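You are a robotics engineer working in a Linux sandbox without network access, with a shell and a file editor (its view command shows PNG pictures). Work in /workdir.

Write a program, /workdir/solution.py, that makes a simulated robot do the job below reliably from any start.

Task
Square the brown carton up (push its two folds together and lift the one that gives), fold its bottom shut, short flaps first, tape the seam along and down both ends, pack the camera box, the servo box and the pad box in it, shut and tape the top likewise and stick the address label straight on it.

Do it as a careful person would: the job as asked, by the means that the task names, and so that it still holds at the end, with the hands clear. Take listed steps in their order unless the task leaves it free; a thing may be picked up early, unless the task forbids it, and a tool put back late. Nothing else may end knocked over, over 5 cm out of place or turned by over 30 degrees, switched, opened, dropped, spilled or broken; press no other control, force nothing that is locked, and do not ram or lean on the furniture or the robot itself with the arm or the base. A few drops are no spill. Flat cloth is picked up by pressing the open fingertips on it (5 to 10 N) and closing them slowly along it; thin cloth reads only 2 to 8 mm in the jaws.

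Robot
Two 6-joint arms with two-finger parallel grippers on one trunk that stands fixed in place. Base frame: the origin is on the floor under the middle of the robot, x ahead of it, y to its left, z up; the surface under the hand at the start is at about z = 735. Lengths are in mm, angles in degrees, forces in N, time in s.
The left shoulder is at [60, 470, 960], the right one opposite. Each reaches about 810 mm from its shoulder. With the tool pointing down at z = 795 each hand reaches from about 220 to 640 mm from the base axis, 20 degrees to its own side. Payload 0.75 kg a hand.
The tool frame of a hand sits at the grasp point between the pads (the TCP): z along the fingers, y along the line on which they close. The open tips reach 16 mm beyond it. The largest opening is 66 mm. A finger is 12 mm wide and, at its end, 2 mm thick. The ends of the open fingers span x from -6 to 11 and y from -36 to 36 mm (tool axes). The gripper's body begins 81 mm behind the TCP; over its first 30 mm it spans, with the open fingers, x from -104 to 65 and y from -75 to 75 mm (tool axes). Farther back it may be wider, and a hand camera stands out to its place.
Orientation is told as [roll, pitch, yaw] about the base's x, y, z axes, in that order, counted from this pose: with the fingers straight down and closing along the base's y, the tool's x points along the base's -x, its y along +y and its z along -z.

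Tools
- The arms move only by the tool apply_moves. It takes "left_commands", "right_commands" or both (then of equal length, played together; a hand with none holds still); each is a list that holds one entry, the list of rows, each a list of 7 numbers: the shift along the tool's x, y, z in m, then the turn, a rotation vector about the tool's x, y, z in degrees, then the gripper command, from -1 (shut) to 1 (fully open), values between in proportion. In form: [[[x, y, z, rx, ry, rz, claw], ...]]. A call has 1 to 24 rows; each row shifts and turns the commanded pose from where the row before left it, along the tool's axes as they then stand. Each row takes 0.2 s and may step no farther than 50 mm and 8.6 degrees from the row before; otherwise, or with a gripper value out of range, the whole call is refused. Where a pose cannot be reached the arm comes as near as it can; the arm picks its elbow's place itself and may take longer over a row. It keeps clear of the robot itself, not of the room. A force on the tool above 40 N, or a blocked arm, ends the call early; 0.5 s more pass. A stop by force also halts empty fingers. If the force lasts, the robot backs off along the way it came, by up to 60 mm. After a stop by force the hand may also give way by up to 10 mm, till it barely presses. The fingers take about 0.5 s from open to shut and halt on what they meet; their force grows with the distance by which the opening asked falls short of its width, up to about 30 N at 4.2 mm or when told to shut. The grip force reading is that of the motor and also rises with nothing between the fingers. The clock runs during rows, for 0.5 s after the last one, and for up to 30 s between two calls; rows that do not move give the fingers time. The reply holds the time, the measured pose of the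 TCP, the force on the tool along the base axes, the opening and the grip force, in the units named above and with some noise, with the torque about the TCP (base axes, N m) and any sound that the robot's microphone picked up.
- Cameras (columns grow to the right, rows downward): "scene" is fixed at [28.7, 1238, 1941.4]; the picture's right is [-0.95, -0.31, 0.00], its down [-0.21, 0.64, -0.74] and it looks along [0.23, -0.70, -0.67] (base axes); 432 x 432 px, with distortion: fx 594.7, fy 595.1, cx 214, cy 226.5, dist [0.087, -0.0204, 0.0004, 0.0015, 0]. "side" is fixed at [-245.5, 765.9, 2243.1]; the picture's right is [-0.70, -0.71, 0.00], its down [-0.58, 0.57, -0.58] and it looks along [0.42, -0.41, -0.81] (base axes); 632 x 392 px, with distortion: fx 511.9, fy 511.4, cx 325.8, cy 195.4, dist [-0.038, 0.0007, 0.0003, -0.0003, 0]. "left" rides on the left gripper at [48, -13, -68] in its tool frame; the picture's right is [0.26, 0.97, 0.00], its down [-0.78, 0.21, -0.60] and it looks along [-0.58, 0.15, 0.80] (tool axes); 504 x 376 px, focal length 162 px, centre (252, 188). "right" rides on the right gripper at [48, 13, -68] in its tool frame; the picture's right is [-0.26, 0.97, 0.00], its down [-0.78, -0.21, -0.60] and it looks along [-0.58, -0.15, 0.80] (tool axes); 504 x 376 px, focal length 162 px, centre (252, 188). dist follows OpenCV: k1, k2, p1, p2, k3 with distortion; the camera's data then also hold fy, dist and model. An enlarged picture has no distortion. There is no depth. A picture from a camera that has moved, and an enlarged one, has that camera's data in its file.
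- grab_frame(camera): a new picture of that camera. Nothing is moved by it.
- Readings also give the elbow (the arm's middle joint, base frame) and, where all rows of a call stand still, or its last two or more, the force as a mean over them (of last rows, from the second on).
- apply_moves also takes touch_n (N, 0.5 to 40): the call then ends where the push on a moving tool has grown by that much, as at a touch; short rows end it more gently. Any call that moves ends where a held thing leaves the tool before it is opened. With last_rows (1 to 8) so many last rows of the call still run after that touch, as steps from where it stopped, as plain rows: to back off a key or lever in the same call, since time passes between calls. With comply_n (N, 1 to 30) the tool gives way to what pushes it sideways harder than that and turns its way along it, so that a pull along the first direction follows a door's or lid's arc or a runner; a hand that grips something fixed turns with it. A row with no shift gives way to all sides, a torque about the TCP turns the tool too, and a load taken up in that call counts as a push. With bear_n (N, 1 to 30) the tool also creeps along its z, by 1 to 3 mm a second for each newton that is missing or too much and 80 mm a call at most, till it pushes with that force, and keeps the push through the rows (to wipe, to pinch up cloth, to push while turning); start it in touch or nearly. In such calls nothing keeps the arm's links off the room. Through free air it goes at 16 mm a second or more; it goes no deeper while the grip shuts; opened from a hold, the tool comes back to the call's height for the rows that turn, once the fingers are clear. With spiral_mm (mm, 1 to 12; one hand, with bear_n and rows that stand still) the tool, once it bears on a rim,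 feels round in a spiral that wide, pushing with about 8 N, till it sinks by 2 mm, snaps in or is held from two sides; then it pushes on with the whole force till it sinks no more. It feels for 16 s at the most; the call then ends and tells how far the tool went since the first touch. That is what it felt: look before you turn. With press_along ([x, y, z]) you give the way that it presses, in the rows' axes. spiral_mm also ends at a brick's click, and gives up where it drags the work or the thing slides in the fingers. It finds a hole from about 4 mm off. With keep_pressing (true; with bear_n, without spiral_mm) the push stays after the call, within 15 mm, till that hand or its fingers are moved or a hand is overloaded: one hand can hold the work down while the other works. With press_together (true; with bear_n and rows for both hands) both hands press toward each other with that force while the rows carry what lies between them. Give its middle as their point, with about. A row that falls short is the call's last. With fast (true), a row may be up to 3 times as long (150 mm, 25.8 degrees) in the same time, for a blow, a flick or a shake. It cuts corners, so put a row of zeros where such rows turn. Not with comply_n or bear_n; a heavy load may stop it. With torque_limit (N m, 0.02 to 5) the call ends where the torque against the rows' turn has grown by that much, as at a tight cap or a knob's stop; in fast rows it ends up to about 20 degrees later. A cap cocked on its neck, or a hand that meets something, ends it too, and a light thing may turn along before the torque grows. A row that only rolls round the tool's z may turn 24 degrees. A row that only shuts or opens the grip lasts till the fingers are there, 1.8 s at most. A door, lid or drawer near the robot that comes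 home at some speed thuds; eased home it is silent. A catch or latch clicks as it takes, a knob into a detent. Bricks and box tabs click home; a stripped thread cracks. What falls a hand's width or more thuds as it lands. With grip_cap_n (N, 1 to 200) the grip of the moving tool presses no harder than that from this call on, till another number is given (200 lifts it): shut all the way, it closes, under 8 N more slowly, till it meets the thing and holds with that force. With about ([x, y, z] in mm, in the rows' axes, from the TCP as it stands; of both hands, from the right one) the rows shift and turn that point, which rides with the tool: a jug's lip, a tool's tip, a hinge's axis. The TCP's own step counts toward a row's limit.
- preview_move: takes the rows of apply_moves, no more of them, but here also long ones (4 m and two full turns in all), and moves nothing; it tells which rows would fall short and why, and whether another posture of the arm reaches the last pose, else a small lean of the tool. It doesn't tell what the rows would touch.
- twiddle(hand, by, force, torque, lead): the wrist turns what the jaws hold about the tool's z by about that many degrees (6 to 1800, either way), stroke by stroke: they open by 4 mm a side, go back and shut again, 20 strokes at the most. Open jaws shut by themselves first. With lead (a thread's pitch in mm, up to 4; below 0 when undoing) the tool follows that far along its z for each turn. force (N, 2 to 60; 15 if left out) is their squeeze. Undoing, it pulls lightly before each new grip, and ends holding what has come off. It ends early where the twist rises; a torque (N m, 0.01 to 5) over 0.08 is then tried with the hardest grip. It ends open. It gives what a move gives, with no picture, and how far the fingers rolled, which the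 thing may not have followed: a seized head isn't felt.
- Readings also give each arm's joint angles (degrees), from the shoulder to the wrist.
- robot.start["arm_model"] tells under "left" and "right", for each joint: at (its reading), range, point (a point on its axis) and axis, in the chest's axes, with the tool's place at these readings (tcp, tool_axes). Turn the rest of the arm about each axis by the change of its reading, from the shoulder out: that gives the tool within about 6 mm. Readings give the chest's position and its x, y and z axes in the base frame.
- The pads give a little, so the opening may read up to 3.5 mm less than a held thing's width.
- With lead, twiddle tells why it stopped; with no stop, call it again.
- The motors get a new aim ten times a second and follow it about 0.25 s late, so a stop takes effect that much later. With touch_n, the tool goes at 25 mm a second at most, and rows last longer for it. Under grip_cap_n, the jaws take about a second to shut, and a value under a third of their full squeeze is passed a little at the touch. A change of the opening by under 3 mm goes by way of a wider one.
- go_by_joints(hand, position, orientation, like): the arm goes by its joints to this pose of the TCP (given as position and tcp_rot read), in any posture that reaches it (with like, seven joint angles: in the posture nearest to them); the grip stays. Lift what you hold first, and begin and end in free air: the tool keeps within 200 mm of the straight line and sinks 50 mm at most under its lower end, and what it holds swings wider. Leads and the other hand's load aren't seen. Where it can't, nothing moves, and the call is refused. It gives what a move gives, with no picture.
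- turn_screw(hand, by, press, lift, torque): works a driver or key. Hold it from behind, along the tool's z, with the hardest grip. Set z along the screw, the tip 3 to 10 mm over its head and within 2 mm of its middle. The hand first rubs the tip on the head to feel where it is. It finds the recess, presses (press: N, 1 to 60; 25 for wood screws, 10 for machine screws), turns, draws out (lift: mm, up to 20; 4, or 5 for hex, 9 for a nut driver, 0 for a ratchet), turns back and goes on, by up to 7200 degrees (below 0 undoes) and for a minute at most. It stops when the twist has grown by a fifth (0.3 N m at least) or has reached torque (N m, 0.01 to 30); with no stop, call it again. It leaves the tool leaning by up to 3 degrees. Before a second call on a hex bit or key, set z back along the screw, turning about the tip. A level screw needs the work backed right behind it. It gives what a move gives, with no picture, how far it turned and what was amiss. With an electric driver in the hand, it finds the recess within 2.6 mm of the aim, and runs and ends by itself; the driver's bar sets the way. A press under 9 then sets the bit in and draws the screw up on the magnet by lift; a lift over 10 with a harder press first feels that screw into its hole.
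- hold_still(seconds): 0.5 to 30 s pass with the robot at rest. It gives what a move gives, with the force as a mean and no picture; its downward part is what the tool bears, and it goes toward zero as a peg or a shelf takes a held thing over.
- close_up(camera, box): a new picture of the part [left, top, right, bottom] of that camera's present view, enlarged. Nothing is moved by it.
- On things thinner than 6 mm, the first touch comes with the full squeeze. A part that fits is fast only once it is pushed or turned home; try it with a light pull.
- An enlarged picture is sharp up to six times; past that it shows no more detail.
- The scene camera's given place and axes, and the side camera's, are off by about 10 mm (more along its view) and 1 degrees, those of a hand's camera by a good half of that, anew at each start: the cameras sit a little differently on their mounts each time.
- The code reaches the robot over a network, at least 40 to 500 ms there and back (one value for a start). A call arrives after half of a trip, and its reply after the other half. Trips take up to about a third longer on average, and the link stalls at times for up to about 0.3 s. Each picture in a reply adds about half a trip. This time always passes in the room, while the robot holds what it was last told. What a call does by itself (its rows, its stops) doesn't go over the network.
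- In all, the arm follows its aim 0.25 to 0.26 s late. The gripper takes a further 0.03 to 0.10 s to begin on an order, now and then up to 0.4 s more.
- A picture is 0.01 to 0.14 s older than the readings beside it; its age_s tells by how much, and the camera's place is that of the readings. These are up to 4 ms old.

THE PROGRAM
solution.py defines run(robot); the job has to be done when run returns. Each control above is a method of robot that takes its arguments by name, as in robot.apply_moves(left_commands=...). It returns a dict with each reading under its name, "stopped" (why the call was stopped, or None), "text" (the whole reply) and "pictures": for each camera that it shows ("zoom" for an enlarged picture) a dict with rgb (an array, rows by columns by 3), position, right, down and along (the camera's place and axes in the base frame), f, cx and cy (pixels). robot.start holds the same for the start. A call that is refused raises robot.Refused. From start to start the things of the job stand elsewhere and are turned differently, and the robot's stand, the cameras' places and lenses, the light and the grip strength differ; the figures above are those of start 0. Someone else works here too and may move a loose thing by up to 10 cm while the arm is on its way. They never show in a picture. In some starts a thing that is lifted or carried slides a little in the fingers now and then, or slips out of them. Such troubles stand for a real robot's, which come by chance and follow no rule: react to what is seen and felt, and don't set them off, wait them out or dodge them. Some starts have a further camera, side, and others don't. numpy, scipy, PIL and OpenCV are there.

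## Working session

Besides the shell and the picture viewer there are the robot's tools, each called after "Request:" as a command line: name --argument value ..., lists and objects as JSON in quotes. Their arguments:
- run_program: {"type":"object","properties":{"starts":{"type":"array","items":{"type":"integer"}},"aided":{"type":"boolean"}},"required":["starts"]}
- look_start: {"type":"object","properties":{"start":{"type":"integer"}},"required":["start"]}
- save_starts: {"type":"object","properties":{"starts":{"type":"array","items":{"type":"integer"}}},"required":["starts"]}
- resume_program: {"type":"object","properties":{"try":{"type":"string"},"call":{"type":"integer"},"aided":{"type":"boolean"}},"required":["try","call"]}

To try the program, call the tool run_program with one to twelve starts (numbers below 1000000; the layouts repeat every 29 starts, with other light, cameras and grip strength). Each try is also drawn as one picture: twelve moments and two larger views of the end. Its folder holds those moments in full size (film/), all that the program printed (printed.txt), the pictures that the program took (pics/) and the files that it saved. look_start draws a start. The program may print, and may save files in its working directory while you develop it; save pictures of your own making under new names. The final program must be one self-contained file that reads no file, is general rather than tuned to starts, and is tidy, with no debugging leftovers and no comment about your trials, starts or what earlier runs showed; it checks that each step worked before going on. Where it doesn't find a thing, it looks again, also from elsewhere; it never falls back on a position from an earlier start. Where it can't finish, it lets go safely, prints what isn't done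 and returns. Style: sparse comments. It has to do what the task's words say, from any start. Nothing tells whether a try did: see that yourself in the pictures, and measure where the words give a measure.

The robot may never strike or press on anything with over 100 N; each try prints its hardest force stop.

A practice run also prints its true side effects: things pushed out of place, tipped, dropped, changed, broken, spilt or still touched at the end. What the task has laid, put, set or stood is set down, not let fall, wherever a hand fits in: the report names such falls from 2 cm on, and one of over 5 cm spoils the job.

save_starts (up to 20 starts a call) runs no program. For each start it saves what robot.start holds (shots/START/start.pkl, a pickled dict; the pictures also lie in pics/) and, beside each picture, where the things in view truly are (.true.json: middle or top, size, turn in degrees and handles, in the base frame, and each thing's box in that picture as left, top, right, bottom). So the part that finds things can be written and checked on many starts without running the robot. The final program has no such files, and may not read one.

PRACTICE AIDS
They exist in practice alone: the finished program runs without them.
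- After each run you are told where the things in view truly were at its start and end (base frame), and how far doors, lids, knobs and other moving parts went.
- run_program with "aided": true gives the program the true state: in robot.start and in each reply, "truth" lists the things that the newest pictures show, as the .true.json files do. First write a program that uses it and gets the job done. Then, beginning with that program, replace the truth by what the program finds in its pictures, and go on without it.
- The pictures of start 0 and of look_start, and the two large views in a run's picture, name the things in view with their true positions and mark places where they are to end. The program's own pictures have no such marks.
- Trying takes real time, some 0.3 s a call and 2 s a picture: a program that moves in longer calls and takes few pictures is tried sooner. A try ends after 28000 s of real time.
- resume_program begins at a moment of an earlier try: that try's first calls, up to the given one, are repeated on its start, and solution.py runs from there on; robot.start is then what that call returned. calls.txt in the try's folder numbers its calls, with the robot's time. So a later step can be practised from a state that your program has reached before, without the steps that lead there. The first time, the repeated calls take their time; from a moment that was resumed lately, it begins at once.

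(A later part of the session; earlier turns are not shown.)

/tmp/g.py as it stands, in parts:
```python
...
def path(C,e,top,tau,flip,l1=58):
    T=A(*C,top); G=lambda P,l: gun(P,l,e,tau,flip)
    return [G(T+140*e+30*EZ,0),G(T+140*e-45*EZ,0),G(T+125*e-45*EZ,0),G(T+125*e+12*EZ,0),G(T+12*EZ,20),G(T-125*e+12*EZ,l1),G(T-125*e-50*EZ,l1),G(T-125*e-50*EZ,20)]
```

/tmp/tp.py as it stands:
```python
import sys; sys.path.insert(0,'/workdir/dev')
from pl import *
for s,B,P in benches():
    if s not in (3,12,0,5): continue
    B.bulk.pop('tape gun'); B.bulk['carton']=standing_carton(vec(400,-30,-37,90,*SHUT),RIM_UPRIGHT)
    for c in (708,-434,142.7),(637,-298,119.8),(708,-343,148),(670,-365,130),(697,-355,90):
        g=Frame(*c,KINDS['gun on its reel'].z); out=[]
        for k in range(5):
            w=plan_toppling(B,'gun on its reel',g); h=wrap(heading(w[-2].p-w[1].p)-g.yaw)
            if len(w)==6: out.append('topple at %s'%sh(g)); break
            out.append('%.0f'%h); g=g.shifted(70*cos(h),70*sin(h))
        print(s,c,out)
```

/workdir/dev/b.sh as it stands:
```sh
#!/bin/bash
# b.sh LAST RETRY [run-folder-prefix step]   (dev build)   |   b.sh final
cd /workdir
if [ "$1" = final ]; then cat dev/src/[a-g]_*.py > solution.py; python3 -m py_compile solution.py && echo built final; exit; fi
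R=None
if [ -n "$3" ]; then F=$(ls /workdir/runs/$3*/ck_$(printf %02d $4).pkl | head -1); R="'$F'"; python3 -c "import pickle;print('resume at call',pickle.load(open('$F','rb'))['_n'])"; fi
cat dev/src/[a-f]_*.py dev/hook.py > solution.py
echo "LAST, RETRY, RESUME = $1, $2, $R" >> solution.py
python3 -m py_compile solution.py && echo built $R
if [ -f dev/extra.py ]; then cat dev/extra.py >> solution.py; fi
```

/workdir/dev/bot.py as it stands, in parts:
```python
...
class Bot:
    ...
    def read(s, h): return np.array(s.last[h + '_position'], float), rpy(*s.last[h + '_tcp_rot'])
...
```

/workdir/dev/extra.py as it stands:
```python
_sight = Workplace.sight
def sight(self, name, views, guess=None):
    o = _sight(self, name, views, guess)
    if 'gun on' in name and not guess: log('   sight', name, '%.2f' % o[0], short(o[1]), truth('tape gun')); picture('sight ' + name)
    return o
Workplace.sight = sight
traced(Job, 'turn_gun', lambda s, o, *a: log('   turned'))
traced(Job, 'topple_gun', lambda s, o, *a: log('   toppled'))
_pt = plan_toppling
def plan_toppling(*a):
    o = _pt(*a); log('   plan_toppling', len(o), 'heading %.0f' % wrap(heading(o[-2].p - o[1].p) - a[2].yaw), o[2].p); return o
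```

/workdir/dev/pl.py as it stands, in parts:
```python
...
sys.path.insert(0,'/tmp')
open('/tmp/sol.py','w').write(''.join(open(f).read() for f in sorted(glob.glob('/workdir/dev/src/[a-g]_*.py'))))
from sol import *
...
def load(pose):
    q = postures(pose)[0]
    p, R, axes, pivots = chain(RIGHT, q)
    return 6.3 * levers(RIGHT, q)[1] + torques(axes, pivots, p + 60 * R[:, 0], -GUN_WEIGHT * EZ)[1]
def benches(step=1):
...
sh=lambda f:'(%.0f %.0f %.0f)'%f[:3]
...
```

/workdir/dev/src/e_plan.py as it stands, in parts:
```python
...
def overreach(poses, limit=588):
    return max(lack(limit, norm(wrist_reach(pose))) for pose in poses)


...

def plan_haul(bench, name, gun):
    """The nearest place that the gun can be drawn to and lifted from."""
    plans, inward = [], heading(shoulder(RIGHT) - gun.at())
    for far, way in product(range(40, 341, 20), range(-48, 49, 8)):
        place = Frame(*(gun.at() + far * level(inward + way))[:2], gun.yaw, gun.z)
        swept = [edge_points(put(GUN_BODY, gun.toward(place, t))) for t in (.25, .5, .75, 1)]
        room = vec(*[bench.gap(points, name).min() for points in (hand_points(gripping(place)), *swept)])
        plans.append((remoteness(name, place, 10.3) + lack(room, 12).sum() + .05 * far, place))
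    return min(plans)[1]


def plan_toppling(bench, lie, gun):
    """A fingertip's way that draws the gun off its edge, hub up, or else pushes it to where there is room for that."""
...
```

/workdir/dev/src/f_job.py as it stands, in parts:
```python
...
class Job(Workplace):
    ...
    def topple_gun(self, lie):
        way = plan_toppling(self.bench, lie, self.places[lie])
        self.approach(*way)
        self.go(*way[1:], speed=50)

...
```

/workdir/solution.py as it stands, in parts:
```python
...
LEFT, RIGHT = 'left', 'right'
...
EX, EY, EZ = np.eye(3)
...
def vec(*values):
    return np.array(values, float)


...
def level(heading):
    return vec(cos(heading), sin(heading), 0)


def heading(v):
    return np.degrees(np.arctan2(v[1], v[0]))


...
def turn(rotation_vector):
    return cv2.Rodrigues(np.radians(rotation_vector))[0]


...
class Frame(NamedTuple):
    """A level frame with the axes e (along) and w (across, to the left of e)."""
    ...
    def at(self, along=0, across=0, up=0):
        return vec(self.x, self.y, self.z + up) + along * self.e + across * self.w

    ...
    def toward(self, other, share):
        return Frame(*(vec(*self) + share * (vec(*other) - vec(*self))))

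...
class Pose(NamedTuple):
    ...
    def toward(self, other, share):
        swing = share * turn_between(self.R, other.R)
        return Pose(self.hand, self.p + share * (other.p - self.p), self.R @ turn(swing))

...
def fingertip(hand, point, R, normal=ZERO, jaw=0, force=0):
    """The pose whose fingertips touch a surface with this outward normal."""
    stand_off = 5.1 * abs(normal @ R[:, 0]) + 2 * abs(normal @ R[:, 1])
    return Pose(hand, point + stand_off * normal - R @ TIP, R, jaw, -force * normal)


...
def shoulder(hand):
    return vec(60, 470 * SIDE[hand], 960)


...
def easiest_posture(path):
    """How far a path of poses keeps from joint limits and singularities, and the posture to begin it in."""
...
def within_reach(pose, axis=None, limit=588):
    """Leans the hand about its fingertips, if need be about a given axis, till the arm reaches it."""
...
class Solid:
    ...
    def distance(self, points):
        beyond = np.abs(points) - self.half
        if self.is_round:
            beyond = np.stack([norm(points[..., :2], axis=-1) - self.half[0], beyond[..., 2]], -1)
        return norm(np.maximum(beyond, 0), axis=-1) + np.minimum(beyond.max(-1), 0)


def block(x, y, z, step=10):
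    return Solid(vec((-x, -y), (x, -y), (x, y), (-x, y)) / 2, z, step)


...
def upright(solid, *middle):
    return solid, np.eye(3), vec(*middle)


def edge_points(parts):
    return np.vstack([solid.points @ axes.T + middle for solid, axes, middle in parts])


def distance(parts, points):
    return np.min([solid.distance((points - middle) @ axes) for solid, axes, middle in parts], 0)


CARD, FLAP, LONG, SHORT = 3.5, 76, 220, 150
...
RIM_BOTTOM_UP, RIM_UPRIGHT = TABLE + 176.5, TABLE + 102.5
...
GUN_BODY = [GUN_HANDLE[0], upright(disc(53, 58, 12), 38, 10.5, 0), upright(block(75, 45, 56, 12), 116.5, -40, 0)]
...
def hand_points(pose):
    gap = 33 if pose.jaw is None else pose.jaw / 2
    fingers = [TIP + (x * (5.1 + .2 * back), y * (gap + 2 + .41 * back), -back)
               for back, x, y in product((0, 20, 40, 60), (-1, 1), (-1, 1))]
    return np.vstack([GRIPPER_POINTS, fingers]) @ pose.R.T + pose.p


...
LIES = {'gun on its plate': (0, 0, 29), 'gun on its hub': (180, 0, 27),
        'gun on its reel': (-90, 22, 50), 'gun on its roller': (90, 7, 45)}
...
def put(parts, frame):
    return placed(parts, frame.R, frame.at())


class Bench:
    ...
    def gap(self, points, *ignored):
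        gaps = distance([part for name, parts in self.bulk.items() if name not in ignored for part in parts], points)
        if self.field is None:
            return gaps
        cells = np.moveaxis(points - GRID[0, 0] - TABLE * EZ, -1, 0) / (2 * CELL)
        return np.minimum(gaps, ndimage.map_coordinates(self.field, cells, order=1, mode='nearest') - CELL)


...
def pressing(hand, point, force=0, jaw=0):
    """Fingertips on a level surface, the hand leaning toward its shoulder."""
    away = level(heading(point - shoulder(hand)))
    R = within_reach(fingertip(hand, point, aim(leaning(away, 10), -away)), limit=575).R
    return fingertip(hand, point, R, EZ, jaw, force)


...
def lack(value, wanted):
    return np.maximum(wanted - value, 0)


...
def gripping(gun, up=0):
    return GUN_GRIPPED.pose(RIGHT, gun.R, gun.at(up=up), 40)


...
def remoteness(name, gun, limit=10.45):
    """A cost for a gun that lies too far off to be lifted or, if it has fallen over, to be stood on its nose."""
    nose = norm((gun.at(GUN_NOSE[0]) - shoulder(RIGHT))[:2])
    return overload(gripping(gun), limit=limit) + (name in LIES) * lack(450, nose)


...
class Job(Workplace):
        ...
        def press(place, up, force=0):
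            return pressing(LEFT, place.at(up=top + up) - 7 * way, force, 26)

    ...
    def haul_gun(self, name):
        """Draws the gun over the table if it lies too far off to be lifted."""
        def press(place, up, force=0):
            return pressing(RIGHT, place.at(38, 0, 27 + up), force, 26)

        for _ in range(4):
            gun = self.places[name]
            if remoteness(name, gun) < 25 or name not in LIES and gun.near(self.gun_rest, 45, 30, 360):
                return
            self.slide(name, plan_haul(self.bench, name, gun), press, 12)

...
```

```bash
cd /workdir; python3 - <<'E'
import sys,re; sys.path.insert(0,'dev'); from sub import sub
sub('e',"def plan_toppling(bench, lie, gun):","def plan_toppling(bench, lie, gun, earlier_goes):")
sub('e',"cost = 10 + .3 * cost","cost = 6 + 5 * earlier_goes + .3 * cost")
sub('f','''        """Gets the gun to lie hub up and in reach, also after a fall."""
        for _ in range(8):''','''        """Gets the gun to lie hub up and in reach, also after a fall."""
        for goes in range(8):''')
sub('f',"self.topple_gun(lie)","self.topple_gun(lie, goes)")
sub('f',"def topple_gun(self, lie):","def topple_gun(self, lie, earlier_goes):")
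sub('f',"plan_toppling(self.bench, lie, self.places[lie])","plan_toppling(self.bench, lie, self.places[lie], earlier_goes)")
E
sed -i "s/'gun on its reel',g)/'gun on its reel',g,k)/; s/range(5)/range(7)/" /tmp/tp.py; python3 /tmp/tp.py 2>&1 | grep -v ck_;  awk 'length>120' dev/src/*.py; dev/b.sh 18 1
```

```text
0 (708, -434, 142.7) ['-2', '-0', '0', 'topple at (542 -305 143)']
0 (637, -298, 119.8) ['90', 'topple at (576 -333 120)']
0 (708, -343, 148) ['topple at (708 -343 148)']
0 (670, -365, 130) ['-1', '0', 'topple at (581 -257 130)']
0 (697, -355, 90) ['1', '89', '1', '88', '89', 'topple at (485 -211 90)']
3 (708, -434, 142.7) ['-2', '-0', 'topple at (598 -347 143)']
3 (637, -298, 119.8) ['90', 'topple at (576 -333 120)']
3 (708, -343, 148) ['-2', 'topple at (650 -304 148)']
3 (670, -365, 130) ['91', 'topple at (617 -411 130)']
3 (697, -355, 90) ['89', '90', 'topple at (557 -353 90)']
5 (708, -434, 142.7) ['-2', '-0', '90', 'topple at (556 -403 143)']
5 (637, -298, 119.8) ['90', 'topple at (576 -333 120)']
5 (708, -343, 148) ['92', '-1', '0', 'topple at (555 -329 148)']
5 (670, -365, 130) ['91', '0', 'topple at (572 -357 130)']
5 (697, -355, 90) ['89', '90', 'topple at (557 -353 90)']
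12 (708, -434, 142.7) ['-2', '-0', '0', '0', 'topple at (487 -262 143)']
12 (637, -298, 119.8) ['90', '0', '0', 'topple at (507 -212 120)']
12 (708, -343, 148) ['92', '-1', '0', '0', 'topple at (495 -292 148)']
12 (670, -365, 130) ['-1', '90', '0', 'topple at (528 -302 130)']
12 (697, -355, 90) ['89', '-0', '1', '88', '89', 'topple at (486 -211 90)']
built None
```

Request:
run_program --starts '[19,23]' --aided true

```text
start 19: the program ran to its end; ended at 1081 s after 760 calls; force stops 0; side effects: none; picture: runs/117_start19/film.png
truly, at the start (base frame, mm): brown carton middle [485.0, 75.0, 737.0], turned -90.0 degrees; camera box middle [444.0, 256.0, 752.0], turned -41.0 degrees; brown carton inside top [440.0, 75.0, 813.0], turned -90.0 degrees; servo box middle [398.0, 371.0, 755.0], turned 128.0 degrees; pad box middle [620.0, 265.0, 751.0], turned 98.0 degrees; address label middle [453.0, -435.0, 810.0], turned -90.0 degrees; brown carton left bottom flap middle [400.0, 110.0, 743.0], turned to 0.0 degrees (shut 90.0, open 0.0); brown carton left wall middle [485.0, 110.0, 743.0], turned to 2.0 degrees (shut 90.0, open 0.0); ball of twine middle [485.0, 520.0, 770.0], turned -90.0 degrees; brown carton back bottom flap middle [396.0, -75.0, 746.0], turned to 0.0 degrees (shut 90.0, open 0.0); brown carton right bottom flap middle [400.0, -110.0, 739.0], turned to -0.0 degrees (shut 90.0, open 0.0); brown carton front bottom flap middle [396.0, 75.0, 737.0], turned to 0.0 degrees (shut 90.0, open 0.0); brown carton left top flap middle [570.0, 110.0, 743.0], turned to 0.0 degrees (shut 90.0, open 0.0); brown carton back wall middle [485.0, -75.0, 746.0], turned to 178.0 degrees (shut 90.0, open 0.0); brown carton front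 top flap middle [574.0, 75.0, 737.0], turned to 0.0 degrees (shut 90.0, open 0.0); brown carton right wall middle [485.0, -110.0, 739.0], turned to 2.0 degrees (shut 90.0, open 0.0)
truly, at the end (base frame, mm): brown carton middle [343.0, -90.0, 787.0], turned 145.0 degrees; camera box middle [417.0, -38.0, 759.0], turned -126.0 degrees; brown carton inside top [388.0, -28.0, 743.0], turned 145.0 degrees; servo box middle [341.0, -40.0, 761.0], turned 55.0 degrees; pad box middle [388.0, 23.0, 757.0], turned -124.0 degrees; address label middle [370.0, -50.0, 840.0], turned -125.0 degrees; brown carton front top flap middle [365.0, -59.0, 838.0], turned to 90.3 degrees (shut 90.0, open 0.0); label feeder middle [486.0, -435.0, 772.0], turned -90.0 degrees; red tape gun middle [501.0, -284.0, 764.0], turned 2.0 degrees; brown carton left top flap middle [446.0, -70.0, 834.0], turned to 90.0 degrees (shut 90.0, open 0.0); brown carton right top flap middle [327.0, 17.0, 834.0], turned to 90.0 degrees (shut 90.0, open 0.0); ball of twine middle [485.0, 520.0, 770.0], turned -90.0 degrees; brown carton left wall middle [478.0, -91.0, 787.0], turned to 88.6 degrees (shut 90.0, open 0.0); brown carton right wall middle [295.0, 38.0, 787.0], turned to 88.6 degrees (shut 90.0, open 0.0); brown carton back top flap middle [407.0, 6.0, 838.0], turned to 90.2 degrees (shut 90.0, open 0.0); brown carton back wall middle [429.0, 37.0, 787.0], turned to 91.4 degrees (shut 90.0, open 0.0)
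truly, parts that move: brown carton left bottom flap turns from 90 (shut) to 0 (open) degrees: 0 at the start, 0 to 142.7 on the way, 89.7 at the end; brown carton left wall turns from 90 (shut) to 0 (open) degrees: 2 at the start, 2 to 134.7 on the way, 88.6 at the end; brown carton back bottom flap turns from 90 (shut) to 0 (open) degrees: 0 at the start, -1.3 to 90.3 on the way, 90 at the end; brown carton right bottom flap turns from 90 (shut) to 0 (open) degrees: -0 at the start, -0 to 142.6 on the way, 89.7 at the end; brown carton front bottom flap turns from 90 (shut) to 0 (open) degrees: 0 at the start, 0 to 90.3 on the way, 90 at the end; brown carton left top flap turns from 90 (shut) to 0 (open) degrees: 0 at the start, 0 to 144.3 on the way, 90 at the end; brown carton back wall turns from 90 (shut) to 0 (open) degrees: 178 at the start, 45.3 to 178 on the way, 91.4 at the end; brown carton front top flap turns from 90 (shut) to 0 (open) degrees: 0 at the start, -86.9 to 90.3 on the way, 90.3 at the end

start 23: the program ran to its end; ended at 558 s after 406 calls; force stops 0; side effects: none; picture: runs/117_start23/film.png
truly, at the start (base frame, mm): brown carton middle [397.0, 222.0, 737.0], turned -80.0 degrees; camera box middle [572.0, 284.0, 752.0], turned -74.0 degrees; brown carton inside top [353.0, 214.0, 813.0], turned -80.0 degrees; servo box middle [384.0, 491.0, 755.0], turned 76.0 degrees; pad box middle [681.0, 379.0, 751.0], turned 173.0 degrees; address label middle [539.0, -349.0, 810.0], turned -127.0 degrees; brown carton back bottom flap middle [334.0, 59.0, 746.0], turned to 0.0 degrees (shut 90.0, open 0.0); brown carton back wall middle [422.0, 74.0, 746.0], turned to 178.0 degrees (shut 90.0, open 0.0);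 brown carton front bottom flap middle [309.0, 207.0, 737.0], turned to 0.0 degrees (shut 90.0, open 0.0); brown carton left bottom flap middle [307.0, 242.0, 743.0], turned to 0.0 degrees (shut 90.0, open 0.0); brown carton back top flap middle [510.0, 89.0, 746.0], turned to 0.0 degrees (shut 90.0, open 0.0); brown carton left wall middle [391.0, 257.0, 743.0], turned to 2.0 degrees (shut 90.0, open 0.0); red tape gun middle [493.0, -156.0, 764.0], turned -6.0 degrees; brown carton front top flap middle [484.0, 237.0, 737.0], turned to 0.0 degrees (shut 90.0, open 0.0); brown carton left top flap middle [475.0, 271.0, 743.0], turned to 0.0 degrees (shut 90.0, open 0.0); ball of twine middle [485.0, 620.0, 770.0], turned -90.0 degrees
truly, at the end (base frame, mm): brown carton middle [233.0, 19.0, 861.0], turned -58.0 degrees; camera box middle [572.0, 284.0, 752.0], turned -74.0 degrees; servo box middle [409.0, 496.0, 755.0], turned 77.0 degrees; pad box middle [604.0, 416.0, 751.0], turned 176.0 degrees; address label middle [539.0, -349.0, 810.0], turned -127.0 degrees; brown carton left bottom flap middle [260.0, 120.0, 910.0], turned to 87.9 degrees (shut 90.0, open 0.0); brown carton left wall middle [241.0, 153.0, 861.0], turned to 88.9 degrees (shut 90.0, open 0.0); brown carton back bottom flap middle [339.0, 81.0, 935.0], turned to 53.0 degrees (shut 90.0, open 0.0); brown carton back wall middle [365.0, 97.0, 861.0], turned to 91.1 degrees (shut 90.0, open 0.0); red tape gun middle [339.0, -202.0, 764.0], turned 150.0 degrees; brown carton front bottom flap middle [259.0, 35.0, 935.0], turned to 52.9 degrees (shut 90.0, open 0.0); brown carton left top flap middle [241.0, 153.0, 777.0], turned to -0.0 degrees (shut 90.0, open 0.0); brown carton right wall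 middle [358.0, -37.0, 861.0], turned to 88.9 degrees (shut 90.0, open 0.0); brown carton right bottom flap middle [338.0, -5.0, 910.0], turned to 87.9 degrees (shut 90.0, open 0.0); brown carton back top flap middle [365.0, 97.0, 773.0], turned to -0.2 degrees (shut 90.0, open 0.0); label feeder middle [565.0, -369.0, 772.0], turned -127.0 degrees
truly, parts that move: brown carton back bottom flap turns from 90 (shut) to 0 (open) degrees: 0 at the start, -1.2 to 90.3 on the way, 53 at the end; brown carton back wall turns from 90 (shut) to 0 (open) degrees: 178 at the start, 45 to 178 on the way, 91.1 at the end; brown carton front bottom flap turns from 90 (shut) to 0 (open) degrees: 0 at the start, 0 to 90.3 on the way, 52.9 at the end; brown carton left bottom flap turns from 90 (shut) to 0 (open) degrees: 0 at the start, 0 to 142.8 on the way, 87.9 at the end; brown carton back top flap turns from 90 (shut) to 0 (open) degrees: 0 at the start, -1.3 to 1.1 on the way, -0.2 at the end; brown carton left wall turns from 90 (shut) to 0 (open) degrees: 2 at the start, 2 to 135 on the way, 88.9 at the end; brown carton front top flap turns from 90 (shut) to 0 (open) degrees: 0 at the start, -0.1 to 2 on the way, 1.3 at the end; brown carton left top flap turns from 90 (shut) to 0 (open) degrees: 0 at the start, 0 to 0 on the way, -0 at the end
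Trying the step again, as stopped in row 12 (right hand): the held thing left the tool; the commanded pose is now the measured one.
Trying the step again, as the carton is too near the edge to be pressed on.
```

```bash
cd /workdir; d=runs/117_start23; awk '/===== 8/{f=1} f' $d/log.txt | grep -v "  fit " | grep -v "0.00 None" | cut -c1-190 | head -120; grep -c TROUBLE runs/117_start19/log.txt; grep "in_hand" runs/117_start19/log.txt | cut -c1-80
```

```text
===== 8 tape the bottom, call 288, 385s, cpu 21
   locate (382 -18 -39.7) [50.3 85.1 52.2 88. ] TRUE (380 -23 -39) z861 bB=52 fB=50 lB=88 lW=89 rB=88
  . 293 389s a  r [ 330 -320 1040] e[-0.8  0.5  0.2] r0.3 F[0 0 1] o40.1   
  . 294 390s g  r [ 405 -292  951] e[0.4 0.3 1.2] r0.3 F[-3 -2  0] o40.1   
  . 295 392s g  r [ 472 -224  848] e[0.5 0.3 0.9] r0.2 F[-4 -2  1] o40.1   
   find tape gun (509 -213 -6.5) TRUE [508.0, -216.0, 764.0] -7.0 tilt 0
  . 299 394s a  r [ 472 -225  788] e[-1.5 -0.7 -1.3] r0.4 F[1 0 1] o40.1   
  . 300 395s a  r [ 472 -225  758] e[-0.4 -0.3 -0.2] r0.2 F[-1  0  2] o40.1   
  . 301 397s a  r [ 472 -225  758] e[-0.5 -0.4 -0.5] r0.1 F[-3 -2  4] o22.1   
  . 302 399s a  r [ 472 -225  938] e[1.1 1.1 3.2] r0.4 F[ 0  0 -6] o22.1   
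  . 303 404s a  r [ 555 -221 1165] e[ 1.   0.5 -1.2] r0.7 F[-3 -3 -4] o22.1   
  . 304 406s a  r [ 542 -143 1160] e[ 1.3 -0.5 -1.1] r0.2 F[-5 -2 -5] o22.1   
   in_hand sag 1.3 [ 35.2 -16.5  -6.4] force 32.6 [[0.79], [0.79], [0.56], [0.21], [0.13], [0.11], [0.69], [0.68], [0.46], [0.2], [0.08], [0.13]]
   in_hand sag 1.3 [ 35.2 -16.5  -6.4] force 32.6 [[0.76], [0.75], [0.61], [0.21], [0.11], [0.1], [0.7], [0.74], [0.53], [0.13], [0.13], [0.14]]
  . 307 409s g  l [ 344   14 1021] e[ 0.4 -0.2  0.1] r0.2 F[-2  5 -2] o66.2   
  . 308 411s a  l [344  14 941] e[-0.6 -2.9  8.4] r1.3 F[0 0 8] o66.0   
  . 309 412s a  l [344  14 930] e[-0.9 -3.6  1.2] r0.7 F[-2  1 32] o64.8   
  . 310 414s a  r [ 588 -180 1000] e[ 3.9 -5.1 10.3] r1.5 F[-2 -4  3] o22.1   
   in_hand sag 1.3 [ 35.2 -16.5  -6.4] force 33.1 [[0.03], [0.03], [0.03], [0.12], [0.13], [0.13], [0.04], [0.05], [0.02], [0.09], [0.13], [0.11]]
  . 312 416s a  r [ 580 -173 1000] e[ 4.4 -6.  14.4] r2.2 F[ 7 -1 -2] o22.1   
  . 313 417s a  r [ 573 -167 1000] e[ 5.5 -8.5 16. ] r2.9 F[ 7 -2  0] o22.1   
  . 314 418s a  r [ 573 -167 1000] e[-0.2 -0.7 16.2] r2.3 F[ 9 -3  7] o20.3   
  . 315 421s a  r [ 573 -167 1043] e[-6.6  9.3 11.2] r3.5 F[0 1 2] o0.1  STOP stopped in row 12 (right hand): the held thing left the tool; the commanded pose is now the measured one 
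   TROUBLE stopped in row 12 (right hand): the held thing left the tool; the commanded pose is now the measured one ['tape:2072', 'tape_far_end:2019', 'lay_on_wall:2005']
  . 316 422s a  r [ 566 -158 1054] e[-1.7 -0.7 17.5] r1.7 F[ 0  0 -2] o0.1   
  . 317 423s a  l [336  20 999] e[ 0.  -1.  12.1] r1.3 F[ 0  0 -2] o66.1   
  . 318 425s g  l [ 330  320 1040] e[ 0.4 -0.1  0.1] r0.2 F[ 4 -1  1] o66.1   
  . 319 427s g  r [ 544 -376  993] e[ 0.1 -1.2 -0.4] r0.3 F[ 3  2 -1] o0.1   
  . 320 429s g  r [ 330 -320 1040] e[-0.1 -0.1  0. ] r0.2 F[4 1 0] o0.1   
  . 321 431s a  r [ 330 -320 1040] e[-1.2 -0.2  0.8] r0.5 F[4 1 0] o66.2   
   locate (383 -18 -39.6) [53.3 85.5 54.2 88. ] TRUE (381 -24 -40) z861 bB=53 fB=53 lB=88 lW=89 rB=88 rT=8
  . 329 435s g  r [ 400 -340 1020] e[0.6 0.3 1.6] r0.3 F[-3 -2 -1] o66.2   
  . 331 437s g  r [ 500 -200 1020] e[-0.5 -0.4  0. ] r0.4 F[-5 -2 -2] o66.2   
  . 333 438s g  r [ 520 -400 1020] e[ 0.2 -0.1 -0.2] r0.1 F[5 1 0] o66.2   
   sight gun on its plate 0.24 (702 -282 119.9) TRUE [679.0, -297.0, 784.0] 141.0 tilt 90
   sight gun on its reel 2.38 (684 -294 141.6) TRUE [679.0, -297.0, 784.0] 141.0 tilt 90
   sight gun on its roller 1.28 (679 -292 142.7) TRUE [679.0, -297.0, 784.0] 141.0 tilt 90
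   plan_toppling 4 heading -2 [ 618.5 -242.5  843.4]
  . 335 453s a  r [ 520 -400 1020] e[-1.  -1.1  1.4] r0.3 F[4 1 0] o0.2   
  . 336 454s g  r [ 696 -309  922] e[-0.   0.  -0.1] r0.3 F[-7 -2 -1] o0.2   
  . 337 460s a  r [ 632 -255  887] e[-1.2 -0.8 -0.1] r0.3 F[9 3 1] o0.2   
  . 338 461s a  r [ 644 -265  922] e[ 1.6 -0.3  2.9] r0.7 F[ 1  1 -2] o0.2   
   toppled
  . 339 463s g  r [ 330 -320 1040] e[-0.3  0.1  0.2] r0.4 F[3 1 0] o0.2   
  . 340 466s a  r [ 330 -320 1040] e[-0.5  0.2 -0.1] r0.3 F[0 0 1] o66.1   
  . 344 468s g  r [ 400 -340 1020] e[ 0.3 -0.1  1.3] r0.2 F[-3 -2 -1] o66.1   
  . 346 470s g  r [ 500 -200 1020] e[-0.5 -0.2  0.7] r0.1 F[-4 -4 -3] o66.1   
  . 348 471s g  r [ 520 -400 1020] e[ 0.3  0.4 -0.1] r0.2 F[6 0 0] o66.1   
   sight gun on its plate 0.44 (645 -242 106.9) TRUE [622.0, -255.0, 784.0] 127.0 tilt 90
   sight gun on its hub 0.36 (640 -243 129.5) TRUE [622.0, -255.0, 784.0] 127.0 tilt 90
   sight gun on its reel 2.26 (626 -251 127.2) TRUE [622.0, -255.0, 784.0] 127.0 tilt 90
   sight gun on its roller 1.09 (623 -251 129.0) TRUE [622.0, -255.0, 784.0] 127.0 tilt 90
   plan_toppling 6 heading -89 [ 603.2 -221.1  860.4]
  . 350 487s a  r [ 520 -400 1020] e[-1.1 -0.9  1.4] r0.4 F[4 0 0] o0.0   
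  . 351 488s g  r [ 602 -221  922] e[-1.   0.3 -0.5] r0.5 F[-7 -3 -1] o0.0   
  . 352 494s a  r [ 661 -176  922] e[-1.5  1.2  1.9] r0.4 F[ 1  0 -2] o0.0   
   toppled
  . 353 496s g  r [ 330 -320 1040] e[-0.1 -0.1 -0.3] r0.3 F[3 1 0] o0.0   
  . 354 498s a  r [ 330 -320 1040] e[-0.5 -0.1 -0.5] r0.2 F[ 1 -1  0] o65.6   
  . 358 501s g  r [ 400 -340 1020] e[0.9 0.5 1.5] r0.4 F[-3 -2 -1] o65.6   
  . 360 502s g  r [ 500 -200 1020] e[ 0.1 -0.2  0.5] r0.4 F[-4 -3 -2] o65.6   
  . 362 504s g  r [ 520 -400 1020] e[-0.3 -0.5  0.6] r0.1 F[5 2 1] o65.6   
   sight gun on its plate 3.25 (673 -213 130.0) TRUE [666.0, -218.0, 764.0] 130.0 tilt 0
   sight gun on its hub 2.22 (668 -220 147.2) TRUE [666.0, -218.0, 764.0] 130.0 tilt 0
   sight gun on its reel 0.31 (659 -230 150.3) TRUE [666.0, -218.0, 764.0] 130.0 tilt 0
   sight gun on its roller 0.17 (656 -173 134.4) TRUE [666.0, -218.0, 764.0] 130.0 tilt 0
  . 364 519s a  r [ 520 -400 1020] e[-1.2 -1.1  1.8] r0.4 F[3 0 1] o25.5   
  . 365 521s g  r [ 645 -186  869] e[-0.5  1.  -0.3] r0.3 F[-7 -2  0] o25.5   
   find tape gun (672 -214 130.0) TRUE [666.0, -218.0, 764.0] 130.0 tilt 0
  . 369 522s a  r [ 645 -186  817] e[1.2 2.7 4.5] r0.9 F[ 0 -1  2] o25.5   
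  . 370 524s a  r [ 645 -186  808] e[0.4 1.7 4.1] r0.7 F[-7 -3 20] o25.5   
  . 371 530s a  r [ 367 -178  807] e[ 6.5 -2.1  3.5] r1.0 F[ 7  2 10] o25.9   
  . 372 531s a  r [ 308 -177  807] e[ 4.4 -0.5  3.1] r0.9 F[6 4 8] o25.9   
  . 373 534s a  r [ 308 -177  878] e[-0.   1.5  1.3] r0.3 F[ 0  0 -3] o25.5   
  . 374 536s a  r [ 308 -177  878] e[0.6 1.4 2.2] r0.3 F[ 0 -1 -2] o65.8   
   find tape gun (343 -199 150.0) TRUE [339.0, -202.0, 764.0] 150.0 tilt 0
  . 385 541s g  l [ 300  440 1020] e[ 0.1 -0.2 -0.2] r0.2 F[4 0 2] o66.1   
  . 386 543s g  r [ 300 -440 1020] e[-0.3 -0.7 -0.7] r0.4 F[4 1 2] o65.8   
   locate (297 63 -58.4) [52.5 83.8 47.9 88. ] TRUE (299 58 -58) z861 bB=53 fB=53 lB=88 lW=89 rB=88 rT=9
   TROUBLE the carton is too near the edge to be pressed on ['tape:2067']
  . 391 546s a  l [ 294  440 1089] e[ 0.3  0.  -1. ] r0.2 F[ 1  0 -2] o66.1   
  . 392 547s g  l [ 330  320 1040] e[-0.1  0.6  0.5] r0.2 F[-1  0  2] o66.1   
  . 393 549s a  r [ 294 -440 1089] e[ 0.9  0.3 -0.6] r0.2 F[ 1  0 -2] o65.8   
  . 394 551s g  r [ 330 -320 1040] e[-0.3 -0.4  0.2] r0.5 F[0 0 2] o65.8   
   locate (301 62 -58.5) [52.5 83.8 53.5 87.8] TRUE (299 58 -58) z861 bB=53 fB=53 lB=88 lW=89 rB=88
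   locate (301 62 -58.5) [52.5 83.5 53.4 87.6] TRUE (299 58 -58) z861 bB=53 fB=53 lB=88 lW=89 rB=88
   TROUBLE the carton is too near the edge to be pressed on ['tape:2067']
  . 403 555s a  l [ 329  339 1101] e[-0.6 -0.6  0.4] r0.2 F[ 1  0 -3] o66.1   
  . 404 556s g  l [ 330  320 1040] e[ 0.1 -0.1  1.3] r0.5 F[1 0 2] o66.1   
  . 405 557s a  r [ 329 -339 1101] e[-0.7 -0.6  1.1] r0.2 F[ 0  1 -2] o65.8   
  . 406 558s g  r [ 330 -320 1040] e[-0.4  0.2  1.8] r0.3 F[ 0 -1  2] o65.8   
===== FAILED tape the bottom
0
   in_hand sag 9.2 [ 36.7 -16.5  -0.5] force 25.3 [[0.67], [0.69], [0.68], [0.68
   in_hand sag 9.2 [ 36.7 -16.5  -0.5] force 24.9 [[0.7], [0.7], [0.65], [0.24],
   in_hand sag 8.2 [ 38.9 -16.5  -3.5] force 25.0 [[0.74], [0.67], [0.61], [0.33
   in_hand sag 8.2 [ 38.9 -16.5  -3.5] force 25.3 [[0.64], [0.64], [0.64], [0.39
   in_hand sag 5.8 [ 38.9 -16.5  -1.8] force 25.1 [[0.67], [0.67], [0.71], [0.31
   in_hand sag 9.1 [ 36.5 -16.5  -0.6] force 25.3 [[0.69], [0.66], [0.68], [0.63
   in_hand sag 9.1 [ 36.5 -16.5  -0.6] force 25.0 [[0.83], [0.83], [0.75], [0.38
   in_hand sag 13.4 [ 43.6 -16.5  -1. ] force 25.7 [[0.89], [0.74], [0.73], [0.6
   in_hand sag 13.4 [ 43.6 -16.5  -1. ] force 24.5 [[0.76], [0.77], [0.78], [0.4
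   in_hand sag 50.3 [ 47.7 -16.5  29.1] force 24.9 [[0.41], [0.83], [0.35], [0.8
   in_hand sag 11.4 [ 40.6 -16.5  -1.8] force 24.7 [[0.71], [0.86], [0.71], [0.7
   in_hand sag 11.4 [ 40.6 -16.5  -1.8] force 25.0 [[0.67], [0.67], [0.67], [0.3
   in_hand sag 11.4 [ 40.6 -16.5  -1.8] force 25.0 [[0.7], [0.68], [0.65], [0.37
   in_hand sag 7.8 [ 42.3 -16.5  -1.2] force 24.9 [[0.63], [0.62], [0.7], [0.29]
   in_hand sag 11.4 [ 40.7 -16.5  -1.9] force 24.6 [[0.82], [0.8], [0.71], [0.64
   in_hand sag 11.4 [ 40.7 -16.5  -1.9] force 25.2 [[0.82], [0.8], [0.76], [0.63
   in_hand sag 13.8 [ 49.  -16.5   0.7] force 25.2 [[0.77], [0.77], [0.77], [0.7
   in_hand sag 14.3 [ 48.1 -16.5  -0.3] force 25.2 [[0.78], [0.78], [0.84], [0.7
   in_hand sag 50.4 [ 51.6 -16.5  28.9] force 24.7 [[0.35], [0.81], [0.37], [0.8
```

```bash
cd /workdir; sed -n 436,500p dev/src/f_job.py
```

```text
        self.locate()

    def fold_short_flaps(self):
        """Bends each in while the other hand backs the carton, then both well past level, so that they stay down."""
        if self.carton.z == RIM_UPRIGHT:
            self.go_to_station(20, 7)
        rim, before = self.carton, self.flaps

        def both(*at):
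            return [tucking(rim, hand, *at) for hand in SIDE]

        deep = [both(*at) for at in ((33, 0), (24, -22), (18, -34), (12, -42))]
        self.come_to_carton(*zip(both(-42, 95, 22), both(-25, -8, 22), both(10, 50, 22), *deep))
        for hand in RIGHT, LEFT:
            backing = [tucking(rim, OTHER[hand], *at, 22) for at in ((-30, 60), (-25, -8), (-6, -8))]
            self.go([tucking(rim, hand, -30, 55, 22), backing[0]], *backing[1:], speed=80)
            self.go(*[tucking(rim, hand, *at) for at in ((10, 50, 22), (32, 25), (33, 0))], speed=50)
            self.go([tucking(rim, hand, 15, 70, 22), backing[1]], [tucking(rim, hand, -30, 70, 22), backing[0]],
                    speed=100)
        self.go(both(0, 70), both(33, 50), deep[0], speed=80)
        self.go(*deep[1:], speed=40)
        self.wait(13)
        self.go(both(30, -5), both(20, 95), speed=100)
        self.rest()
        self.locate(*[(before[0], one, before[2], other) for one, other in ((86, 86), (15, 86), (86, 15))], before)
        if min(self.flaps[1::2]) < 55:
            raise Trouble('a short flap still stands')

    def go_to_station(self, mm=10, degrees=4):
        """Slides and turns the carton by a long flap."""
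        goal = self.station._replace(z=self.carton.z)
        for _ in range(3):
            rim, flap = self.carton, self.flaps[2]
            if flap > 25 or rim.near(goal, mm, degrees) and rim.x > min(goal.x - 6, self.bench.edge + 62):
                return
            way = [pinching(rim.toward(goal, t), flap, 2, 0) for t in np.linspace(0, 1, 8)]
            self.come_to_carton([pinching(rim, flap, 70, 44), *way])
            self.go(pinching(rim, flap, 0, 44), speed=80)
            self.jaws(LEFT, 0)
            self.go(*way, speed=80)
            self.jaws(LEFT, 40)
            self.go(pinching(goal, flap, 70, 40))
            self.carton = goal
            self.rest(LEFT)
            self.locate()
        if not self.carton.near(goal, 25, 8):
            raise Trouble('the carton cannot be moved into place')

    def fold_long_flaps(self):
        self.go_to_station(20, 7)
        rim, before = self.carton, self.flaps
        start = min(*before[::2], 0) - 25
        above = [pose.moved(60 * EZ) for pose in folding(rim, start, 92)]
        self.come_to_carton(*zip(above, folding(rim, start, 65), folding(rim, 94)))
        self.go(folding(rim, start, 90), folding(rim, start + 5, 65), speed=80)
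        self.go(*[folding(rim, angle) for angle in np.linspace(start + 15, 94, 12)], speed=60)
        self.wait(5)
        self.go(folding(rim, 60), folding(rim, 0, 80), speed=100)
        self.rest()
        self.locate(SPRUNG, (0, 86, 0, 86), before)
        if min(self.flaps[::2]) < 30:
            raise Trouble('a long flap does not stay folded')

    def flip(self):
        rim = self.carton
```

```bash
cd /workdir; for d in runs/109_* runs/117_* runs/115_*; do echo $d $(stat -c %y $d/solution.py | cut -c12-19) $(stat -c %y $d/film.png | cut -c12-19) $(wc -l < $d/calls.txt); done; nproc; uptime
cat > /tmp/ph.py <<'E'
import sys; sys.path.insert(0,'/workdir/dev')
from pl import *
for s,B,P in benches(8):
    if s!=23: continue
    B.bulk.pop('tape gun'); gun=Frame(672,-214,130,764); rim=Frame(383,-18,-39.6,RIM_BOTTOM_UP)
    B.bulk['carton']=put([upright(block(LONG + 2 * CARD, SHORT + 2 * CARD, 300, 100), 0, 0, -100)], rim)
    plans=[]; inward = heading(shoulder(RIGHT) - gun.at()); t0=time.time()
    for far, way, tw in product(range(40, 341, 20), range(-48, 49, 8),(0,-25,25,50)):
        place = Frame(*(gun.at() + far * level(inward + way))[:2], gun.yaw+tw, gun.z)
        swept = [edge_points(put(GUN_BODY, gun.toward(place, t))) for t in (.25, .5, .75, 1)]
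        room = vec(*[B.gap(points).min() for points in (hand_points(gripping(place)), *swept)])
        plans.append((remoteness('tape gun', place, 10.3) + 2*lack(room, 12).sum() + .05 * far, tw, sh(place), room.round(), round(load(gripping(place)),2)))
    for tw in 0,25,50,-25:
        for p in sorted([p for p in plans if p[1]==tw],key=lambda p:p[0])[:2]: print(p)
    print(time.time()-t0)
E
python3 /tmp/ph.py 2>&1 | grep -v ck_
```

```text
runs/109_start19 18:59:50 00:00:00 669
runs/109_start20 18:59:51 00:00:00 651
runs/109_start21 19:00:28 00:00:00 741
runs/109_start22 18:59:46 00:00:00 747
runs/109_start23 18:59:50 00:00:00 635
runs/117_start19 22:37:12 00:00:00 759
runs/117_start23 22:37:14 00:00:00 406
runs/115_start12 22:16:32 00:00:00 190
runs/115_start3 22:16:31 00:00:00 214
2
 23:23:00 up 11:14,  0 users,  load average: 0.05, 0.02, 0.04
(np.float64(123.34962381404296), 0, '(517 -255 130)', array([  2.,  40.,  16.,   7., -22.]), np.float64(10.56))
(np.float64(131.52038449758277), 0, '(513 -233 130)', array([ 18.,  44.,  27.,   3., -25.]), np.float64(10.67))
(np.float64(97.95563740399712), 25, '(498 -260 155)', array([ 1., 32.,  6., -6.,  3.]), np.float64(10.29))
(np.float64(114.02920360551576), 25, '(479 -265 155)', array([ 13.,  29.,   6., -15.,  -7.]), np.float64(9.9))
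(np.float64(36.06301740805867), 50, '(459 -270 180)', array([23., 21., -1., 20., 18.]), np.float64(9.54))
(np.float64(37.387521355729604), 50, '(440 -275 180)', array([30., 18., -1., 16., 13.]), np.float64(9.15))
(np.float64(146.6328390470839), -25, '(358 -345 105)', array([ 35.,   8., -33.,  -4.,  49.]), np.float64(6.77))
(np.float64(159.63856652707585), -25, '(494 -185 105)', array([ 43.,  53.,  21., -11., -33.]), np.float64(10.56))
1.9572699069976807
```

```bash
cd /workdir; cp -r dev/src dev/src_bak_2325; python3 - <<'E'
import sys,re; sys.path.insert(0,'dev'); from sub import sub
s=open('dev/src/e_plan.py').read()
a=s.index('def plan_haul'); b=s.index('def plan_toppling')
s=s[:a]+'''def plan_haul(bench, name, gun, carton):
    """The next stage of the way to the nearest place that the gun can be drawn to and lifted from."""
    plans, inward = [], heading(shoulder(RIGHT) - gun.at())
    hollow = put([upright(block(LONG, SHORT, 400, 100), 0, 0, 0)], carton)
    for far, way, twist in product(range(40, 341, 20), range(-48, 49, 8), [0] if name in LIES else range(-50, 51, 25)):
        place = Frame(*(gun.at() + far * level(inward + way))[:2], gun.yaw + twist, gun.z)
        swept = [edge_points(put(GUN_BODY, gun.toward(place, t))) for t in (.25, .5, .75, 1)]
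        room = vec(*[min(bench.gap(points, name).min(), distance(hollow, points).min())
                     for points in (hand_points(gripping(place)), *swept)])
        cost = remoteness(name, place, 10.3) + 2 * lack(room, 12).sum() + .05 * far + .1 * abs(twist)
        plans.append((cost, gun.toward(place, min(1, 150 / far))))
    return min(plans)[1]


'''+s[b:]
open('dev/src/e_plan.py','w').write(s)
sub('f','''            return pressing(RIGHT, place.at(38, 0, 27 + up), force, 26)

        for _ in range(4):
''','''            hub = place.at(38, 0, 27 + up)
            R = turn((place.yaw - gun.yaw) * EZ) @ pressing(RIGHT, hub).R
            return within_reach(fingertip(RIGHT, hub, R, EZ, 26 if name in LIES else 48, force), limit=585)

        for _ in range(6):
''')
sub('f',"self.slide(name, plan_haul(self.bench, name, gun), press, 12)","self.slide(name, plan_haul(self.bench, name, gun, self.carton or self.places['carton']), press, 12)")
sub('f','"""Draws the gun over the table if it lies too far off to be lifted."""','"""Draws and turns the gun over the table if it lies too far off to be lifted."""')
E
cat > /tmp/ph.py <<'E'
import sys; sys.path.insert(0,'/workdir/dev')
from pl import *
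for s,B,P in benches(8):
    if s not in (23,19): continue
    for name,g in ('tape gun',Frame(672,-214,130,764)),('tape gun',Frame(767,-387,117,764)),('gun on its hub',Frame(648,-306,175,762)):
        j=Job.__new__(Job); j.bench=B; B.bulk.pop('tape gun',0); j.places={name:g}; j.carton=Frame(383,-18,-39.6,RIM_BOTTOM_UP); j.gun_rest=Frame(509,-213,-6,764)
        def slide(n,goal,press,force):
            p=j.places[n]; path=[press(p,60),press(p,0),press(goal,0),press(goal,70)]
            print('  ',s,n,sh(p),'->',sh(goal),'ease %.0f'%easiest_posture(path)[0],'over %.0f'%overreach(path),press(goal,-1,force).push); j.places[n]=goal
        j.slide=slide; t=time.time(); j.haul_gun(name); print('%.1fs'%(time.time()-t))
E
python3 /tmp/ph.py 2>&1 | grep -v ck_; awk 'length>120' dev/src/*.py; rm -f dev/extra.py; dev/b.sh final; python3 -m pyflakes solution.py 2>&1 | head; grep -n "open(\|log(\|truth" solution.py
```

```text
   19 tape gun (672 -214 130) -> (543 -291 130) ease 13 over 0 [ -0.  -0. -12.]
   19 tape gun (543 -291 130) -> (504 -299 130) ease 35 over 0 [ -0.  -0. -12.]
8.4s
   19 tape gun (767 -387 117) -> (631 -323 117) ease 11 over 0 [ -0.  -0. -12.]
   19 tape gun (631 -323 117) -> (513 -303 117) ease 21 over 0 [ -0.  -0. -12.]
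8.6s
   19 gun on its hub (648 -306 175) -> (500 -284 175) ease 22 over 0 [ -0.  -0. -12.]
0.9s
   23 tape gun (672 -214 130) -> (527 -252 161) ease 13 over 0 [ -0.  -0. -12.]
   23 tape gun (527 -252 161) -> (487 -247 186) ease 35 over 0 [ -0.  -0. -12.]
8.4s
   23 tape gun (767 -387 117) -> (642 -305 94) ease 10 over 0 [ -0.  -0. -12.]
   23 tape gun (642 -305 94) -> (493 -283 72) ease 13 over 0 [ -0.  -0. -12.]
8.5s
   23 gun on its hub (648 -306 175) -> (504 -264 175) ease 22 over 0 [ -0.  -0. -12.]
0.8s
built final
python3.13: No module named pyflakes
```

```bash
cd /workdir; for r in 089 093 103 105 106 107 108; do echo -n "$r: "; for d in runs/${r}_*; do echo -n "$(stat -c %y $d/solution.py | cut -c12-16) "; done; echo; done; ls -l --time-style=full-iso dev/src_bak_* -d | cut -c30-
```

```text
089: 08:55 08:54 08:55 08:55 08:55 08:55 08:55 08:54 08:54 08:54 
093: 13:19 13:19 13:19 13:19 13:19 13:19 
103: 15:07 15:07 15:07 15:07 15:07 15:07 
105: 16:46 16:46 16:46 16:46 
106: 17:27 17:26 17:26 17:26 17:26 17:27 
107: 18:16 18:17 18:16 18:17 18:16 18:16 
108: 18:54 18:54 18:54 
 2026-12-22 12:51:36.006966439 +0000 dev/src_bak_1300
 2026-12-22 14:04:19.617035704 +0000 dev/src_bak_1405
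 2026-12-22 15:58:41.256032267 +0000 dev/src_bak_1600
 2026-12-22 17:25:15.964974849 +0000 dev/src_bak_1735
 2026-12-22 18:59:08.632169364 +0000 dev/src_bak_1905
 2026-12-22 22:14:11.096034025 +0000 dev/src_bak_2220
 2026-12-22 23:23:34.671177354 +0000 dev/src_bak_2325
```

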